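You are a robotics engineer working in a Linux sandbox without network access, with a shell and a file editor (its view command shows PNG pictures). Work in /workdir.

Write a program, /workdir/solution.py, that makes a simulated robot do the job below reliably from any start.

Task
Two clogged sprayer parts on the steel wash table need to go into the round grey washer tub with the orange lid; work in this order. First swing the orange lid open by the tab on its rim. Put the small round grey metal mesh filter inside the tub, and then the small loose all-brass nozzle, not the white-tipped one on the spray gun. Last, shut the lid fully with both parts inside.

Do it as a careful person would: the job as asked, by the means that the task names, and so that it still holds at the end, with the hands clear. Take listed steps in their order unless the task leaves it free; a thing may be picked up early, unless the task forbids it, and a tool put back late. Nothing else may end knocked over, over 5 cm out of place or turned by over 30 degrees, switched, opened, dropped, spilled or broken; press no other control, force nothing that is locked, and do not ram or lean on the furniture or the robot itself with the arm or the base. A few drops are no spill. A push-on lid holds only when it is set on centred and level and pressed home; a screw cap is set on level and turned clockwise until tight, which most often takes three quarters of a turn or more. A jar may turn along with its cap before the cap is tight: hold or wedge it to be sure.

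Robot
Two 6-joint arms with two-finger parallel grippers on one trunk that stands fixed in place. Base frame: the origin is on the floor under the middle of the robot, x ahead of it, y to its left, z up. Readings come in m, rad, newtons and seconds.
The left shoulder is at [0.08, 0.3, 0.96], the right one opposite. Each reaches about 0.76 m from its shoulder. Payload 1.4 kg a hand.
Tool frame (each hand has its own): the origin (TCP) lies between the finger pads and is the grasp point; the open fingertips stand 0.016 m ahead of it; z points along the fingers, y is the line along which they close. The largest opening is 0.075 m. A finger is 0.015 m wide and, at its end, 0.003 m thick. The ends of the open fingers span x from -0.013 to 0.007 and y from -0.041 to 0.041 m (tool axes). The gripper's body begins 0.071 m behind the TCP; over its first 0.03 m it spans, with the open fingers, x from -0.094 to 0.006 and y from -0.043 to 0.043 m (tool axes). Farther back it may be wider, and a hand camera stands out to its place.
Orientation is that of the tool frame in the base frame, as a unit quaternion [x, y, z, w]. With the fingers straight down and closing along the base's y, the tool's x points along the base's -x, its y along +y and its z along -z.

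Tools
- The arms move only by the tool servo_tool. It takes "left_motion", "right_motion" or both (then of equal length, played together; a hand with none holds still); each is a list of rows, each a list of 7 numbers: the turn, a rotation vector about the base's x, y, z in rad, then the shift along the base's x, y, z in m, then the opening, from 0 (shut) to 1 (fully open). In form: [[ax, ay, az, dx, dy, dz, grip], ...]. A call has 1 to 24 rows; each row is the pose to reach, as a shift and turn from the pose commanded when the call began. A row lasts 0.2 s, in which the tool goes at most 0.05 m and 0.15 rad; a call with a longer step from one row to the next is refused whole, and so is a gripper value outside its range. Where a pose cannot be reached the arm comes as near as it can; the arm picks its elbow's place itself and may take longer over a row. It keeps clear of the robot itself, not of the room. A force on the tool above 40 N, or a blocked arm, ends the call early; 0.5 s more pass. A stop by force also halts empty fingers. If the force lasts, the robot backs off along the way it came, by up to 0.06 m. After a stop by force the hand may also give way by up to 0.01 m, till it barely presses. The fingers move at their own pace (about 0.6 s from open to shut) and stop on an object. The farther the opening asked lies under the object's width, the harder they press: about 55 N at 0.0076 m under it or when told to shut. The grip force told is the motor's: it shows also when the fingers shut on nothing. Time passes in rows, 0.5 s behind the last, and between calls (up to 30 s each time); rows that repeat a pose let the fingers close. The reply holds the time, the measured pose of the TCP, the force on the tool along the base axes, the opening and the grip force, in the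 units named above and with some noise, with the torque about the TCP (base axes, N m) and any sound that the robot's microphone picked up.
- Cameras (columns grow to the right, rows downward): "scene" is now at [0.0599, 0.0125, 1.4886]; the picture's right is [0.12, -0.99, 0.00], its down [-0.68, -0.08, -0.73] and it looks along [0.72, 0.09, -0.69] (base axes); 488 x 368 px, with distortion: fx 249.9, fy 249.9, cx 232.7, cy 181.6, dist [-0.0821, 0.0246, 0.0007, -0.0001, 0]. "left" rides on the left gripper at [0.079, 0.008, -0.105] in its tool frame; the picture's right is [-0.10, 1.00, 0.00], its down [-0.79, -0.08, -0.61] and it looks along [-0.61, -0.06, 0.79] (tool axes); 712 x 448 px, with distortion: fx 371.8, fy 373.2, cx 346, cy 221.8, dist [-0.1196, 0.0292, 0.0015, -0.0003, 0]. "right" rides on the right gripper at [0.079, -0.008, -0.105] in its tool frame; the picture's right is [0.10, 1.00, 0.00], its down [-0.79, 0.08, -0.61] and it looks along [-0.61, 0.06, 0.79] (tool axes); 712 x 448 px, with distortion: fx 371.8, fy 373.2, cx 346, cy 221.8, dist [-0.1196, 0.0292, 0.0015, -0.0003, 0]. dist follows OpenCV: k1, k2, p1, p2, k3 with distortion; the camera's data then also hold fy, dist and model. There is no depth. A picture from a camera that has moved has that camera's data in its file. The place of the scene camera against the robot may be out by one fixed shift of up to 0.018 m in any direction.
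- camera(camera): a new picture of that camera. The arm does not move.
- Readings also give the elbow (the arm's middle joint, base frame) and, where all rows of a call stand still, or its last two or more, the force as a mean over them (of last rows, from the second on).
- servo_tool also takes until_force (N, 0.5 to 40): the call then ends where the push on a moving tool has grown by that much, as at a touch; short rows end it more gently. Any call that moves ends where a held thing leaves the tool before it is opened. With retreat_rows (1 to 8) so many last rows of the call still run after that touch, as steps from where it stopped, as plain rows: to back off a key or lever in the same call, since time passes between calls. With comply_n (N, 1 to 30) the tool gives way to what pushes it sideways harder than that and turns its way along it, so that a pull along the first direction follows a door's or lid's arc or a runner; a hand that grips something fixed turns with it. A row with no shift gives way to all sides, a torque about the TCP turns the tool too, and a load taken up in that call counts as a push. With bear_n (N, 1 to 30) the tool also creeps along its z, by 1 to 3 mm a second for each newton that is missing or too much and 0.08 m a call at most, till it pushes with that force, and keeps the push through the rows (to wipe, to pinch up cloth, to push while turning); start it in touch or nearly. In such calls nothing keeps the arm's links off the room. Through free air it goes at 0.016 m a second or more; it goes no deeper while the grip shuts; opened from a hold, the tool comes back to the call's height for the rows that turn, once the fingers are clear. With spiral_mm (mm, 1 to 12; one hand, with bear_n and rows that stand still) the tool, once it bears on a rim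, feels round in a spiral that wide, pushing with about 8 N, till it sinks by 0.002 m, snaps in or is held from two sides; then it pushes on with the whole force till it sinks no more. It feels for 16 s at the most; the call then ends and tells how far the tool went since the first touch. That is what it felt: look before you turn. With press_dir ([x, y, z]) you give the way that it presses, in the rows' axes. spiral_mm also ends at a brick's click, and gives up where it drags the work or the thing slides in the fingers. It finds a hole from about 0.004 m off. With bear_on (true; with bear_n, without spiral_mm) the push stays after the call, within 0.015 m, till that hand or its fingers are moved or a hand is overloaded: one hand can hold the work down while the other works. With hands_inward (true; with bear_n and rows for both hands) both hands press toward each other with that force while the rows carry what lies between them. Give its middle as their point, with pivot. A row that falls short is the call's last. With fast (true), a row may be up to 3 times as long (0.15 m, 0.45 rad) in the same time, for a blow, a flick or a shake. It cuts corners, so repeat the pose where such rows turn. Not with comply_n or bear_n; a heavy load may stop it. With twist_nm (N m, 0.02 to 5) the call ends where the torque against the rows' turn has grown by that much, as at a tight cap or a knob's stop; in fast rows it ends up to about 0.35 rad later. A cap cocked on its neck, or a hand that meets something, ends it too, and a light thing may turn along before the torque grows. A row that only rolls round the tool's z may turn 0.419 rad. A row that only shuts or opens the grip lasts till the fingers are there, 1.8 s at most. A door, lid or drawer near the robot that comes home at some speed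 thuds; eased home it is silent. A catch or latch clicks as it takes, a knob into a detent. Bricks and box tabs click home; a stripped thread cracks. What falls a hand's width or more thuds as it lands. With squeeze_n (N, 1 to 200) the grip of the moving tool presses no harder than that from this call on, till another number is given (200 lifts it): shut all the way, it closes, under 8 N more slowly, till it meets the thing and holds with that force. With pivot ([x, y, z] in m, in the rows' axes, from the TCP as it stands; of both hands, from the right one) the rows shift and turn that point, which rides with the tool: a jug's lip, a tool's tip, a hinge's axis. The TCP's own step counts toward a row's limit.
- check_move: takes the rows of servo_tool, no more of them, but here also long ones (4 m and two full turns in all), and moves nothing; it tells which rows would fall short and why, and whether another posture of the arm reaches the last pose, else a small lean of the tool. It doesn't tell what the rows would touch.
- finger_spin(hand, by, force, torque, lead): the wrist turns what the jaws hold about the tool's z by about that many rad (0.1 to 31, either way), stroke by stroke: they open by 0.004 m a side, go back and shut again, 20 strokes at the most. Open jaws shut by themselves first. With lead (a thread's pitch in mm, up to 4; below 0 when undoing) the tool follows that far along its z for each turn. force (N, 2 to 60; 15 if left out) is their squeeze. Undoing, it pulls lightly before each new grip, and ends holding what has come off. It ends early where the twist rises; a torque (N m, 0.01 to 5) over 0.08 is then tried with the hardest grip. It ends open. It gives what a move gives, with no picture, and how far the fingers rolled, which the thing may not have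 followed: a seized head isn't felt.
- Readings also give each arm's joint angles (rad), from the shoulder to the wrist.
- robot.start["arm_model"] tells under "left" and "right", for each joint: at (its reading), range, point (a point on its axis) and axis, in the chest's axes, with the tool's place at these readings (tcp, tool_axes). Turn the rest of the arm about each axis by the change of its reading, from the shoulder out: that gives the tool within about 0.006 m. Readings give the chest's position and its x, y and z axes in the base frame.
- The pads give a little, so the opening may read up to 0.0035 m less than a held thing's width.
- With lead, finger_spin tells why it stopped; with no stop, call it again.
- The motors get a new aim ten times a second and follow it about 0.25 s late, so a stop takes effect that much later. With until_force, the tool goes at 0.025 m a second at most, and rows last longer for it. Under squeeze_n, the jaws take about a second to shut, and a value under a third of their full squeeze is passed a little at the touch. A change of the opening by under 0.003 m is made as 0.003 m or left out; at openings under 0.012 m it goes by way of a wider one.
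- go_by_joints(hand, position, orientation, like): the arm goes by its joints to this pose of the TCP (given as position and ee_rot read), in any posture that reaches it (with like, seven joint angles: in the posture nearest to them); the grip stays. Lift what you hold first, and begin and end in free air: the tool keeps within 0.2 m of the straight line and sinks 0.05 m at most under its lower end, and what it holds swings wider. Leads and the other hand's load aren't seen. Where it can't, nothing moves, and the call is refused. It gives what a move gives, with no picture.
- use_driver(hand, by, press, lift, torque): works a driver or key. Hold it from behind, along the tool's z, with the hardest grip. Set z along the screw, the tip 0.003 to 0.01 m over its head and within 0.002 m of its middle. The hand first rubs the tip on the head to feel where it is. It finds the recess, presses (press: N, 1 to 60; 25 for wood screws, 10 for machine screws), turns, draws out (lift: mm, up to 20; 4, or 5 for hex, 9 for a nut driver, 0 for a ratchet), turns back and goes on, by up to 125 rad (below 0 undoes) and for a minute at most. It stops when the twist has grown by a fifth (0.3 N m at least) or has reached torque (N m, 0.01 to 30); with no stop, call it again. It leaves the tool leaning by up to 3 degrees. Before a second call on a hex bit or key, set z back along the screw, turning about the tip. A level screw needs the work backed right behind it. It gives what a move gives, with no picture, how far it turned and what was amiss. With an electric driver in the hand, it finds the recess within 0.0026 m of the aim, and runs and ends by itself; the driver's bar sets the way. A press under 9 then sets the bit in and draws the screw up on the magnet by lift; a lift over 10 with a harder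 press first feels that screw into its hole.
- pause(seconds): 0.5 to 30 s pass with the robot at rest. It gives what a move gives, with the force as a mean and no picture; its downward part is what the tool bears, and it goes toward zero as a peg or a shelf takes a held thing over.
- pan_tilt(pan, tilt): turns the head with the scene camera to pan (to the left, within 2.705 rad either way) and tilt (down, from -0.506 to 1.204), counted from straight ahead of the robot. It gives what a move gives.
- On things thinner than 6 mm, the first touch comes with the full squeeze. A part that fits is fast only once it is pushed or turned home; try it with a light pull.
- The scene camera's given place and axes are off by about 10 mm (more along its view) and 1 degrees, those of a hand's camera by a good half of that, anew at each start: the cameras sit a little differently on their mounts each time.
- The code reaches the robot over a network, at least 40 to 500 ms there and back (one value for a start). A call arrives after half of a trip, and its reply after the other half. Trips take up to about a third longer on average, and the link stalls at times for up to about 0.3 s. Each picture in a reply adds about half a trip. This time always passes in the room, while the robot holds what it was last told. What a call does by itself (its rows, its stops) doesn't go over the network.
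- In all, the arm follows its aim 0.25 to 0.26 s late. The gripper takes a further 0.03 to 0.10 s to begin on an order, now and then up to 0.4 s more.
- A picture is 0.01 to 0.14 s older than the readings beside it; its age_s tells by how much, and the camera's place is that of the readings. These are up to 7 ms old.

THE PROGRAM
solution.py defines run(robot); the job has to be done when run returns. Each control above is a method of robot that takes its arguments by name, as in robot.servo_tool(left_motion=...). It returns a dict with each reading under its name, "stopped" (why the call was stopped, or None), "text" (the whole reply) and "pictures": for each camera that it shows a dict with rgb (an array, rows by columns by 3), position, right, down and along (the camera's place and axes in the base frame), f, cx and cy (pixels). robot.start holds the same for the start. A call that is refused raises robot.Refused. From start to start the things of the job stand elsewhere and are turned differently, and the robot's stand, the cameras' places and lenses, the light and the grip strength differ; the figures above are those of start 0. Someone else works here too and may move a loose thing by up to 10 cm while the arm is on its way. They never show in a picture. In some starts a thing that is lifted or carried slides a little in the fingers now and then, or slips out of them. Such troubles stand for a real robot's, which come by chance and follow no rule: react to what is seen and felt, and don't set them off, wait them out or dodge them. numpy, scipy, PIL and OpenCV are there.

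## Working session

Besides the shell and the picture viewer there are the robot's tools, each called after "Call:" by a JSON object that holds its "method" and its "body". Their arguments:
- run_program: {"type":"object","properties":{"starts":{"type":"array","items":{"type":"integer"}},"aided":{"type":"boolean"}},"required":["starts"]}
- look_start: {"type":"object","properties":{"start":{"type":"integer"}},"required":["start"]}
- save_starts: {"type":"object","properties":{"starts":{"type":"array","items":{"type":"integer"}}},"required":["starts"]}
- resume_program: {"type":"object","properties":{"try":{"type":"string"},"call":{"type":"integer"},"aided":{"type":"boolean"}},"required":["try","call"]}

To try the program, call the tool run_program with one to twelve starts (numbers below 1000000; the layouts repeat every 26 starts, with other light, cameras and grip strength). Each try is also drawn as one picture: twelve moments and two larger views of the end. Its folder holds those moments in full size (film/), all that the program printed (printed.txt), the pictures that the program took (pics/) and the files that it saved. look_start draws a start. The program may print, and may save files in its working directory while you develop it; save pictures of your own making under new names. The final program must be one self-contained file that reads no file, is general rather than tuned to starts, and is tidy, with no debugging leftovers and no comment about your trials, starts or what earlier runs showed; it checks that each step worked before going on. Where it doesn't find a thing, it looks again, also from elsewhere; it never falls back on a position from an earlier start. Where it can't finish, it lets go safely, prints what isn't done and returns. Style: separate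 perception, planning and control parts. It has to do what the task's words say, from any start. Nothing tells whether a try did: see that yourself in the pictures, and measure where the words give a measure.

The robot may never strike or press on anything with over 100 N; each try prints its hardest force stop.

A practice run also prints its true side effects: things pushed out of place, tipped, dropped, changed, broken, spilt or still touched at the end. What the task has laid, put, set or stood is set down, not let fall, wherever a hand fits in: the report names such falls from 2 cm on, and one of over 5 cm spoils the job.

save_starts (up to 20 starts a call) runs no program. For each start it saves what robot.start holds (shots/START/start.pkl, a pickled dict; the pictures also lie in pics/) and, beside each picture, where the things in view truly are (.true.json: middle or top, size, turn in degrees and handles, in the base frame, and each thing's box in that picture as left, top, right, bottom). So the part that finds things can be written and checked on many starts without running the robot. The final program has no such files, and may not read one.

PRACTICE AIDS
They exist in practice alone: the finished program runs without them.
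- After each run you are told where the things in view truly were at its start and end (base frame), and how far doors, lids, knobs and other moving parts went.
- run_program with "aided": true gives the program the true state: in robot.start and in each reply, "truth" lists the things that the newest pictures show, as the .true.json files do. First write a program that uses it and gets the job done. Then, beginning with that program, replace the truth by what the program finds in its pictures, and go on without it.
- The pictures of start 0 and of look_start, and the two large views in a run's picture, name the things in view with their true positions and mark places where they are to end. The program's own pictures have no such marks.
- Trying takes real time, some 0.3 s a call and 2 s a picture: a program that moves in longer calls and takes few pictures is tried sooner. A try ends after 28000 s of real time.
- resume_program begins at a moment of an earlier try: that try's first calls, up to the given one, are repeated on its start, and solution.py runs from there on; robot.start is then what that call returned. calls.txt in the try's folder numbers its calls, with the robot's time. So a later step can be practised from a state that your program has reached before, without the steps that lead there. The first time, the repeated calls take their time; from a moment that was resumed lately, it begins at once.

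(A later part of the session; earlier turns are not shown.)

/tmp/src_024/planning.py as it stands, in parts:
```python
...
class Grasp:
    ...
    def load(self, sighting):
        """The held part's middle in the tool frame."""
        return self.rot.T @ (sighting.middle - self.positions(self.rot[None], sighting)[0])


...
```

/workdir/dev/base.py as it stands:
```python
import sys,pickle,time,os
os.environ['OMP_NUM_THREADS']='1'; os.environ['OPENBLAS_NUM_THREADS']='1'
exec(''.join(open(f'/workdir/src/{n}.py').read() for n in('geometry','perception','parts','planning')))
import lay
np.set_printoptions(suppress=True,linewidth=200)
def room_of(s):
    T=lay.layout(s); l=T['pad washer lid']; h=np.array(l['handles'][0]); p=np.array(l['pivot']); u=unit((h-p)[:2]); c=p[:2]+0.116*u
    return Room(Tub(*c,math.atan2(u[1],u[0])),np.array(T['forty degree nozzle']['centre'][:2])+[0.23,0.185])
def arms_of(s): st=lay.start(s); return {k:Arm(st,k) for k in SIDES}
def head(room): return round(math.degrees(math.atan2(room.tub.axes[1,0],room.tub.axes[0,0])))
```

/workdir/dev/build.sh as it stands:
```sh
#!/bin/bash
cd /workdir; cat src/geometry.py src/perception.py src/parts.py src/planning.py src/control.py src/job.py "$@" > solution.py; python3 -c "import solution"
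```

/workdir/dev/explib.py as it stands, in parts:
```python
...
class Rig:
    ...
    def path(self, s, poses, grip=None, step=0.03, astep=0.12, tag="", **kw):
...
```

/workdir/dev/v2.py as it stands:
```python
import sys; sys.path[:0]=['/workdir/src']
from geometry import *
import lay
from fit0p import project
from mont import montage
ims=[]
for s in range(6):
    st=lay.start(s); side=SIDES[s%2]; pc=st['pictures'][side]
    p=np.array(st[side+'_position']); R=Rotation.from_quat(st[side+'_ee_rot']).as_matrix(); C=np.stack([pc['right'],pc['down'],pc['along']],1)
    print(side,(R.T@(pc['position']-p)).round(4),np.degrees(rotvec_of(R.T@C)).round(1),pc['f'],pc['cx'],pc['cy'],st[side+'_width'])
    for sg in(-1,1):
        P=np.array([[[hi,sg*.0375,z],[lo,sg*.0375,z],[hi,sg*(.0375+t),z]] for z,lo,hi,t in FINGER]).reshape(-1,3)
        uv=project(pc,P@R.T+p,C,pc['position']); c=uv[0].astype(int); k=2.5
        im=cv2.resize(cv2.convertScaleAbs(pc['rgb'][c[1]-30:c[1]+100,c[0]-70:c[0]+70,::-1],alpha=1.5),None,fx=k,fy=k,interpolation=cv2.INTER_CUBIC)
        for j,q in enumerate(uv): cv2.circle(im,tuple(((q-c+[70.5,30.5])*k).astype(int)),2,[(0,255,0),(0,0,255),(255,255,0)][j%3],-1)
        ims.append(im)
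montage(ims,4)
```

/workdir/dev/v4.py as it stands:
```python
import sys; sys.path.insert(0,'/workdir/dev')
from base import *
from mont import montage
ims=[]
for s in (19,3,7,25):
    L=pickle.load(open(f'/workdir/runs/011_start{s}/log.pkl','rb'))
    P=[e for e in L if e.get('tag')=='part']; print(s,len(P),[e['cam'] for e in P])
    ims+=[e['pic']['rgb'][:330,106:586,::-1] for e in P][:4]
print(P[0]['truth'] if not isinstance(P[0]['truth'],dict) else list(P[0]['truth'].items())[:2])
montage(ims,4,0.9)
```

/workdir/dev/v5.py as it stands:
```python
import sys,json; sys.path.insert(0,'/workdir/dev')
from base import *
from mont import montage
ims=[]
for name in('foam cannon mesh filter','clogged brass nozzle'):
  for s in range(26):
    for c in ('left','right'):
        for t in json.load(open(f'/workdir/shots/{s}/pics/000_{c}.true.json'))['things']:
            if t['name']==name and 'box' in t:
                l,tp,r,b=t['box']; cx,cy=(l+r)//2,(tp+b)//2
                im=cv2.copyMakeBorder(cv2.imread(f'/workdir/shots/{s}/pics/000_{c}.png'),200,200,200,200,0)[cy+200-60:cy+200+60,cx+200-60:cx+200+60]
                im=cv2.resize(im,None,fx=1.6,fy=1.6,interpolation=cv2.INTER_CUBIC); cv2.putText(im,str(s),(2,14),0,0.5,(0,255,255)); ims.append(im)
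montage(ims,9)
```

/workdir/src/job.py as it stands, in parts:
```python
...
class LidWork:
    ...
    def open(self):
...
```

```bash
cd /workdir && grep -n "resume\|/workdir" dev/v2.py dev/v4.py dev/v5.py | head; diff <(sed -n '1,/^import pickle, time/p' runs/027_start71/solution.py) /tmp/solution_024.py | head
```

```text
dev/v2.py:1:import sys; sys.path[:0]=['/workdir/src']
dev/v4.py:1:import sys; sys.path.insert(0,'/workdir/dev')
dev/v4.py:6:    L=pickle.load(open(f'/workdir/runs/011_start{s}/log.pkl','rb'))
dev/v5.py:1:import sys,json; sys.path.insert(0,'/workdir/dev')
dev/v5.py:8:        for t in json.load(open(f'/workdir/shots/{s}/pics/000_{c}.true.json'))['things']:
dev/v5.py:11:                im=cv2.copyMakeBorder(cv2.imread(f'/workdir/shots/{s}/pics/000_{c}.png'),200,200,200,200,0)[cy+200-60:cy+200+60,cx+200-60:cx+200+60]
2068,2070d2067
< 
< 
< import pickle, time, traceback
```

```bash
cd /workdir && cat > /tmp/mk.py <<'EOF'
import pickle
L=pickle.load(open('/workdir/runs/027_start71/log.pkl','rb'))
start=[e for e in L if e['name']=='start'][0]['reply']
calls=[(e['name'],e['reply']) for e in L if 'n' in e][:63]
pickle.dump((start,calls),open('/workdir/dev/first63.pkl','wb'))
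EOF
python3 /tmp/mk.py; cat > dev/resume71.py <<'EOF'

class Spliced:
    def __init__(s, robot):
        s.live = robot; s.Refused = robot.Refused
        s.start, s.calls = pickle.load(open('/workdir/dev/first63.pkl', 'rb'))
    def __getattr__(s, name):
        def call(**kw):
            if s.calls:
                n, r = s.calls.pop(0); assert n == name, (n, name, len(s.calls))
                return r
            return getattr(s.live, name)(**kw)
        return call
logged = run
def run(robot):
    logged(Spliced(robot))
EOF
dev/build.sh dev/wrap.py dev/resume71.py; ls -la dev/first63.pkl
```

```text
-rw-r--r-- 1 agent agent 15937413 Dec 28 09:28 dev/first63.pkl
```

Call:
{"method": "resume_program", "body": {"try": "027_start71", "call": 63, "aided": true}}

```text
start 71: the program ran to its end; ended at 507 s after 194 calls; force stops 0; side effects: none; picture: runs/028_start71/film.png
truly, at the start (base frame, m): pad washer lid middle [0.586, 0.038, 0.917], turned to -0.0 degrees (shut 0.0, open 95.0); pad washer middle [0.579, 0.038, 0.855], turned 89.0 degrees; wash sponge middle [0.5, -0.38, 0.817]; air blow gun middle [0.6, 0.402, 0.812], turned 61.0 degrees; forty degree nozzle middle [0.64, -0.185, 0.816], turned 90.0 degrees; spray gun trigger middle [0.584, -0.518, 0.816], turned to -0.0 degrees (shut 0.0, open 18.0); pad washer crank middle [0.582, 0.075, 0.945], turned to -0.0 degrees (shut 0.0, open 360.0); spray gun middle [0.577, -0.395, 0.816], turned 86.0 degrees
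truly, at the end (base frame, m): pad washer lid middle [0.589, 0.032, 0.917], turned to 0.0 degrees (shut 0.0, open 95.0); pad washer middle [0.581, 0.032, 0.855], turned 89.0 degrees; air blow gun middle [0.6, 0.402, 0.812], turned 61.0 degrees; wash sponge middle [0.5, -0.38, 0.817]; air blow gun trigger middle [0.562, 0.395, 0.812], turned to -0.0 degrees (shut 0.0, open 18.0); spray gun trigger middle [0.584, -0.518, 0.816], turned to -0.0 degrees (shut 0.0, open 18.0); spray gun middle [0.577, -0.395, 0.816], turned 86.0 degrees; pad washer crank middle [0.589, 0.068, 0.945], turned to -6.6 degrees (shut 0.0, open 360.0); forty degree nozzle middle [0.64, -0.185, 0.816], turned 90.0 degrees
truly, parts that move: pad washer lid turns from 0 (shut) to 95 (open) degrees: -0 at the start, -0 to 90.3 on the way, 0 at the end; spray gun trigger turns from 0 (shut) to 18 (open) degrees: -0 at the start, -0 to -0 on the way, -0 at the end; pad washer crank turns from 0 (shut) to 360 (open) degrees: -0 at the start, -7.1 to -0 on the way, -6.6 at the end; foamer pump slides from 0 (shut) to 55 (open) mm: -0 at the start, -0 to -0 on the way, -0 at the end; foamer thumb trigger slides from 0 (shut) to 3 (open) mm: -0 at the start, -0 to -0 on the way, -0 at the end; foamer vent button slides from 0 (shut) to 3 (open) mm: -0 at the start, -0 to -0 on the way, -0 at the end; air blow gun trigger turns from 0 (shut) to 18 (open) degrees: -0 at the start, -0 to -0 on the way, -0 at the end; sprung scrubbing wheel slides from 0 (shut) to 24 (open) mm: -0 at the start, -0 to 16.9 on the way, 16.9 at the end
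Done: both parts are in the tub and the lid is shut.
```

```bash
cd /workdir && sed -n 18,45p runs/028_start71/notes.txt; grep -n "SETBACK\|!" runs/028_start71/notes.txt | cut -c1-200
```

```text
 62    lid scene True angle 1.3+-0.9 true [  0.566   0.047 -71.933  -0.   ] err [-2.2  5.5 -2. ]
 63    lid right True angle 0.4+-0.4 true [  0.566   0.047 -71.933  -0.   ] err [-0.6  4.7 -1.1]
 63 flick right cost 0.2 height 0.095 (0s)
 65 route right legs 2 clear 34 (0s)
 67    lid right True angle 0.7+-0.4 true [  0.566   0.047 -71.933  -0.   ] err [-1.2  4.4 -0.9]
 71    lid right True angle 0.9+-0.3 true [  0.566   0.047 -71.933  -0.   ] err [-1.7  4.3 -0.8]
 77    lid scene True angle 9.2+-0.8 true [  0.566   0.047 -71.933   9.001] err [-1.4  5.   0.3]
 78    lid right False angle 9.2+-0.8 true [  0.566   0.047 -71.933   9.001] err [-1.4  5.   0.3]
 78 flick right cost 0.2 height 0.115 (0s)
 78 plan_stroke right-1 cost 2.5 9>91 (2s)
 82    lid right False angle 9.2+-0.8 true [  0.566   0.047 -71.933   8.801] err [-1.4  5.   0.3]
 83    lid scene True angle 9.2+-0.7 true [  0.566   0.047 -71.933   8.801] err [-1.5  4.8  0.3]
 87    lid right False angle 9.2+-0.7 true [  0.566   0.047 -71.933   8.801] err [-1.5  4.8  0.3]
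 88    lid scene True angle 9.1+-0.6 true [  0.566   0.047 -71.933   8.801] err [-1.4  4.8  0.3]
103    lid right True angle 89.0+-0.7 true [  0.566   0.047 -71.933  90.307] err [0.9 2.4 3.2]
105    lid scene True angle 89.8+-0.5 true [  0.566   0.047 -71.933  90.307] err [-0.2  9.9  2.3]
106 look m scene 0.49 [ 0.592 -0.167  0.808] next 0.49 err [8.2 4.5 0. ] tilt 0 (1s)
109 look m right 0.71 [ 0.586 -0.165  0.81 ] next 0.18 err [2.2 5.8 1.9] tilt 0 (1s)
109 plan_transfer right cost 0.0 up [-0.41 -0.   -0.91] y [-0.28  0.96 -0.  ] clutter 160 (1s)
112 look m right 0.72 [ 0.585 -0.165  0.812] next 0.17 err [1.4 5.9 4.1] tilt 0 (1s)
117 look m right 0.69 [ 0.587 -0.164  0.811] next 0.20 err [3.2 6.7 3. ] tilt 0 (1s)
122 set_grip right 0.000 -> 0.0308 tip z 0.8067 (0s)
123 set_grip right 0.000 -> 0.0305 tip z 0.8067 (0s)
125 held err [3.1 6.9 1.4] tilt 2
126 route right legs 2 clear 33 (0s)
128    lid right None angle 89.8+-0.5 true [  0.566   0.047 -71.933  90.307] err [-0.2  9.9  2.3]
129    lid scene True angle 89.7+-0.4 true [  0.566   0.047 -71.933  90.307] err [ 0.2 10.3  2.3]
133 MOVED foam cannon mesh filter [0.589, -0.003, 0.876] -> [0.591, 0.004, 0.85] tilt 22 from tub 0.050
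73:206    ! ['stopped in row 13 (left hand): the arm was blocked (hand on something outside); the commanded pose is now the measured one', 'stopped in row 13 (left hand): the arm was blocked (hand on 
74:207    ! ['heard: click', 'stopped in row 11 (left hand): the arm was blocked (hand on something outside); the commanded pose is now the measured one', 'stopped in row 11 (left hand): the arm was b
```

```bash
cd /workdir && cat > dev/t_crank.py <<'EOF'
import pickle, glob, sys, numpy as np
sys.path.insert(0,'.')
for f in sorted(glob.glob('runs/01[6-9]*/log.pkl'))+sorted(glob.glob('runs/02*/log.pkl')):
    L=pickle.load(open(f,'rb'))
    last=0.0; lastn=0; lid=0; out=[]; 
    for e in L:
        if 'kw' not in e: continue
        t=e['reply'].get('truth'); t=t['things'] if isinstance(t,dict) else t
        d={x['name']:x for x in t or []}
        l0=lid
        if 'pad washer lid' in d: lid=d['pad washer lid']['now']
        if 'pad washer crank' in d:
            now=d['pad washer crank']['now']
            if abs(now-last)>0.7: out.append("%d..%d %s%s lid %.0f>%.0f: %.1f>%.1f"%(lastn,e['n'],e['name'][:5],' FAST' if e['kw'].get('fast') else '',l0,lid,last,now))
            last=now; lastn=e['n']
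    print(f.split('/')[1],' | '.join(out))
EOF
python3 dev/t_crank.py
```

```text
016_start1 
016_start11 
016_start12 
016_start13 
016_start2 55..56 servo FAST lid -0>8: -0.2>-1.0
016_start5 26..27 servo FAST lid -0>7: -0.0>-1.3
016_start8 54..55 servo FAST lid -0>7: -0.1>-1.1
016_start9 
017_start1 
017_start14 204..205 servo lid 2>-0: 1.8>1.0
017_start15 40..41 servo FAST lid -0>17: 0.0>-1.0
017_start16 
017_start8 53..54 servo FAST lid -0>5: -0.3>-1.3
017_start9 
018_start18 
018_start19 61..62 servo FAST lid -0>4: 0.0>-1.3
018_start20 35..36 servo FAST lid -0>13: 0.0>-1.0
018_start21 
018_start22 
018_start7 
019_start19 52..53 servo FAST lid -0>0: -0.2>-1.0 | 60..61 servo FAST lid -0>15: -1.0>-1.8
019_start23 
019_start24 
019_start25 
019_start30 
019_start34 
020_start19 56..57 servo FAST lid -0>4: -0.4>-1.2
020_start24 
020_start25 
020_start27 63..64 servo FAST lid -0>12: -0.1>-1.2
020_start28 54..55 servo FAST lid -0>6: 0.1>-1.1
020_start29 
020_start31 44..45 servo FAST lid -0>25: -0.0>-2.7
020_start32 
023_start19 55..56 servo FAST lid -0>4: -0.4>-1.4
023_start33 
023_start35 
023_start36 
023_start37 
023_start38 62..63 servo FAST lid -0>14: -0.4>-3.2
023_start39 
023_start40 
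023_start41 29..30 servo FAST lid -0>9: -0.0>-0.8
023_start42 
027_start60 60..61 servo FAST lid -0>11: -0.1>-1.0
027_start64 60..61 servo FAST lid -0>0: 0.4>-0.6 | 67..68 servo FAST lid -0>11: -0.6>-1.7
027_start71 59..60 servo FAST lid -0>-0: -0.5>-4.6 | 60..61 servo lid -0>-0: -4.6>-6.5
028_start71 59..60 servo FAST lid -0>-0: -0.5>-4.6 | 60..61 servo lid -0>-0: -4.6>-6.5
```

```bash
cd /workdir && ls runs/026_start64/pics | grep png | tr '\n' ' '; echo; tail -n +170 runs/026_start64/calls.txt | awk '{printf "%s:%s ", $1, substr($4,1,3)}'; echo; cat dev/mont.py; grep -n "crank\|CRANK" src/*.py
```

```text
000_left.png 000_right.png 000_scene.png 002_left.png 005_right.png 007_scene.png 010_left.png 014_left.png 018_right.png 022_right.png 026_right.png 052_scene.png 054_scene.png 058_left.png 063_left.png 069_scene.png 070_left.png 075_left.png 080_left.png 081_scene.png 097_left.png 100_scene.png 101_scene.png 104_right.png 108_right.png 114_right.png 125_right.png 126_scene.png 139_right.png 145_left.png 148_scene.png 151_left.png 155_left.png 160_left.png 164_scene.png 167_left.png 170_left.png 179_left.png 194_left.png 205_left.png 210_right.png 213_right.png 214_scene.png 234_right.png 237_scene.png 240_right.png 268_scene.png 270_scene.png 273_right.png 279_right.png 288_right.png 290_scene.png 
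170:ser 171:ser 172:ser 173:ser 174:cam 175:ser 176:ser 177:ser 178:cam 179:ser 180:ser 181:cam 182:cam 183:ser 184:ser 185:ser 186:ser 187:ser 188:ser 189:ser 190:ser 191:ser 192:ser 193:ser 194:ser 195:ser 196:ser 197:ser 198:ser 199:ser 200:ser 201:cam 202:ser 203:cam 204:ser 205:ser 206:cam 207:ser 208:ser 209:ser 210:ser 211:ser 212:ser 213:ser 214:ser 215:ser 216:ser 217:ser 218:ser 219:ser 220:ser 221:ser 222:ser 223:ser 224:ser 225:ser 226:ser 227:ser 228:ser 229:ser 230:ser 231:ser 232:cam 233:ser 234:cam 235:ser 236:ser 237:cam 238:ser 239:ser 240:ser 241:ser 242:ser 243:cam 244:ser 245:ser 246:ser 247:ser 248:ser 249:ser 250:ser 251:cam 252:ser 253:cam 
import sys,cv2,numpy as np
def montage(ims,cols,scale=1.0,out='/workdir/pics/m.png'):
    h=max(i.shape[0] for i in ims); w=max(i.shape[1] for i in ims)
    ims=[cv2.copyMakeBorder(i,0,h-i.shape[0],0,w-i.shape[1],cv2.BORDER_CONSTANT) for i in ims]
    while len(ims)%cols: ims.append(ims[0]*0)
    m=np.vstack([np.hstack(ims[i:i+cols]) for i in range(0,len(ims),cols)])
    if scale!=1: m=cv2.resize(m,None,fx=scale,fy=scale,interpolation=cv2.INTER_AREA if scale<1 else cv2.INTER_CUBIC)
    cv2.imwrite(out,m)
if __name__=='__main__':
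    cols=int(sys.argv[1]); scale=float(sys.argv[2]); ims=[]
    for f in sys.argv[3:]:
        i=cv2.imread(f); cv2.putText(i,f.split('/')[-1][:-4],(5,20),0,0.6,(0,255,255),2); ims.append(i)
    montage(ims,cols,scale)
src/geometry.py:224:        """Distances to the lid's plate, and to the wheel under it and the crank on it."""
src/geometry.py:229:        crank = np.minimum(gap(np.abs(s - HINGE) - 0.014, -0.014 - b, b - 0.08, -h, h - 0.026),
src/geometry.py:231:        return plate, np.minimum(wheel, crank)
```

```bash
cd /workdir && P=runs/026_start64/pics; python3 dev/mont.py 3 0.7 $P/{210_right,213_right,234_right,214_scene,237_scene,081_scene}.png; sed -n 218,236p src/geometry.py; sed -n '/^class Reach/,/^    def route/p' src/planning.py
```

```text
        wall = gap(np.abs(r - 0.1015 - 0.06 * (z - 0.81)) - 0.003, z - 0.912)
        foot = np.minimum(gap(r - 0.117, z - TUB_FLOOR), gap(np.abs(r - 0.108) - 0.009, z - 0.818))
        block = gap(np.abs(a + 0.114) - 0.009, np.abs(b) - 0.03, np.abs(z - 0.897) - 0.016)
        return np.minimum(np.minimum(wall, foot), block)

    def lid_gaps(self, points, angle):
        """Distances to the lid's plate, and to the wheel under it and the crank on it."""
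        s, b, h = np.moveaxis(self.to_lid(points, angle), -1, 0)
        r = np.hypot(s - HINGE, b)
        plate = gap(self.outline_gap(s, b), LID_UNDER - h, h - LID_TOP)
        wheel = np.minimum(gap(r - 0.06, np.abs(h + 0.075) - 0.01), gap(r - 0.009, -0.085 - h, h))
        crank = np.minimum(gap(np.abs(s - HINGE) - 0.014, -0.014 - b, b - 0.08, -h, h - 0.026),
                           gap(np.hypot(s - HINGE, b - 0.068) - 0.010, -h, h - 0.072))
        return plate, np.minimum(wheel, crank)

    def hides(self, points, eye, angle, plate=True):
        """Which points lie behind the tub or its lid."""
        sight = points[:, None] + unit(eye - points)[:, None] * np.arange(0.012, 0.45 if plate else 0.2, 0.005)[:, None]
        gaps = [self.body_gap(sight), *self.lid_gaps(sight, angle)[0 if plate else 1:]]
class Reach:
    """One arm in the room, with the lid at a given angle and the fingers at a given opening."""

    def __init__(self, arm, room, angle, width, load=None, bare=None):
        self.arm, self.room, self.angle, self.width, self.bare = arm, room, angle, width, bare
        plus, minus, rest = hand_balls(arm.side, width)
        self.hand = np.vstack([plus, minus, rest] + ([] if load is None else [load]))
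        ends = np.nonzero(plus[:, 2] > -0.025)[0]
        self.ends = {1: ends, -1: ends + len(plus), 0: np.r_[ends, ends + len(plus)]}

    def gaps(self, q):
        """For each joint row and each ball, the room left to the lid's plate and to everything else."""
        middles, radii = self.arm.balls(q, self.hand)
        plate, others = self.room.gaps(middles, self.angle, self.bare)
        return plate - radii, others - radii

    def clearance(self, q):
        return np.minimum(*self.gaps(q)).min(1)

    def escape(self, q, prefer, wanted=0.03, legs=3):
        """A way of straight legs out of a tight pose, as joint rows from that pose on."""
        path = [q]
        spread = np.vstack([[0, 0, 0], 0.45 * ORIENTATIONS[::24 * 7, :, 2], -0.45 * ORIENTATIONS[::24 * 7, :, 2]])
        steps = np.array([0.008, 0.02, 0.035, 0.05])
        for _ in range(legs):
            pos, rot = self.arm.forward(path[-1])
            ways = unit(np.vstack([unit(prefer) + spread, unit(prefer) + 2.5 * spread[1:]]))
            rows, slack = self.arm.inverse((pos + ways[:, None] * steps[:, None]).reshape(-1, 3), rot[None])
            room = np.minimum(*self.gaps(rows))
            cost = shortfall(room, wanted).max(1) + 0.1 * shortfall(room, 2 * wanted).mean(1) + 5.0 * (slack < 0.02)
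            best = np.argmin(cost.reshape(len(ways), -1) @ [1, 1, 1, 1.5] - 0.5 * ways @ unit(prefer))
            path += list(rows.reshape(len(ways), -1, 6)[best])
            if self.clearance(path[-1])[0] >= wanted:
                break
        return path

    def route(self, start, goal):
```

View /workdir/pics/m.png

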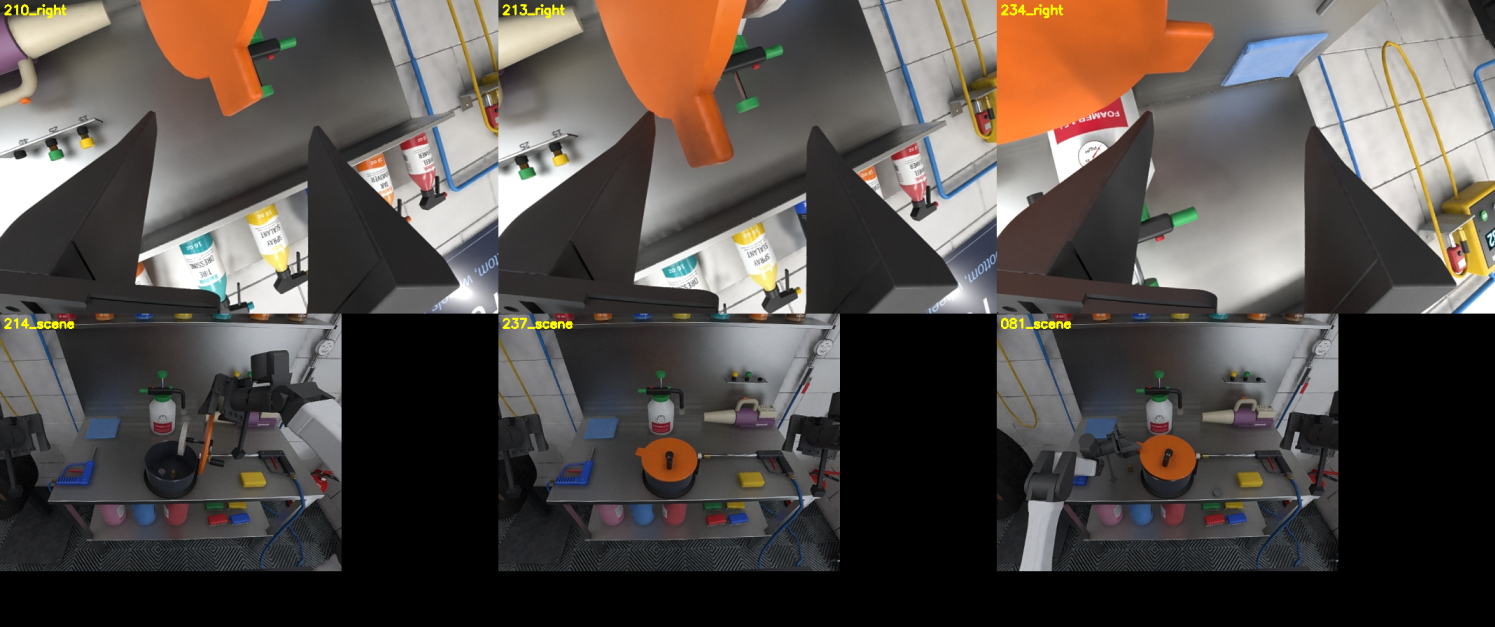

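```bash
cd /workdir && rm -f dev/first63.pkl && dev/build.sh && awk 'length>120' solution.py | wc -l && grep -n "pickle\|open(\|/workdir" solution.py; diff /tmp/solution_024.py solution.py; cp solution.py /tmp/solution_029.py; cp -r src /tmp/src_029
```

```text
0
1712:    def open(self):
1939:                self.lid.open()
1453c1453
<         """Goes to a near posture and trims the aim until the readings agree with it."""
---
>         """Goes to a near posture and trims the aim until the readings agree with it; a blocked hand isn't forced."""
1456c1456,1457
<             if self.miss(side, q) <= tolerance:
---
>             miss, trim = self.miss(side, q), self.trims[side]
>             if miss <= tolerance:
1459a1461,1464
>             if self.miss(side, q) > max(0.015, 0.8 * miss):
>                 self.trims[side] = trim
>                 self.follow(side, [q], 0.015)
>                 break
1753,1754c1758,1760
<         self.approach(pose, RUN_UP)
<         for height in (0.075, 0.095, 0.115, 0.135):
---
>         for height in (0.075, 0.095, 0.115, 0.135, 0.148):
>             if not self.under_tab(pose):
>                 self.approach(pose, RUN_UP)
1758a1765,1768
> 
>     def under_tab(self, pose):
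>         """Whether the finger is ready to strike; one that slips past the tab comes back down on top of it."""
>         return self.rig.miss(pose.touch.arm.side, pose.joints(self.belief.tub, RUN_UP)) < RUN_UP
```

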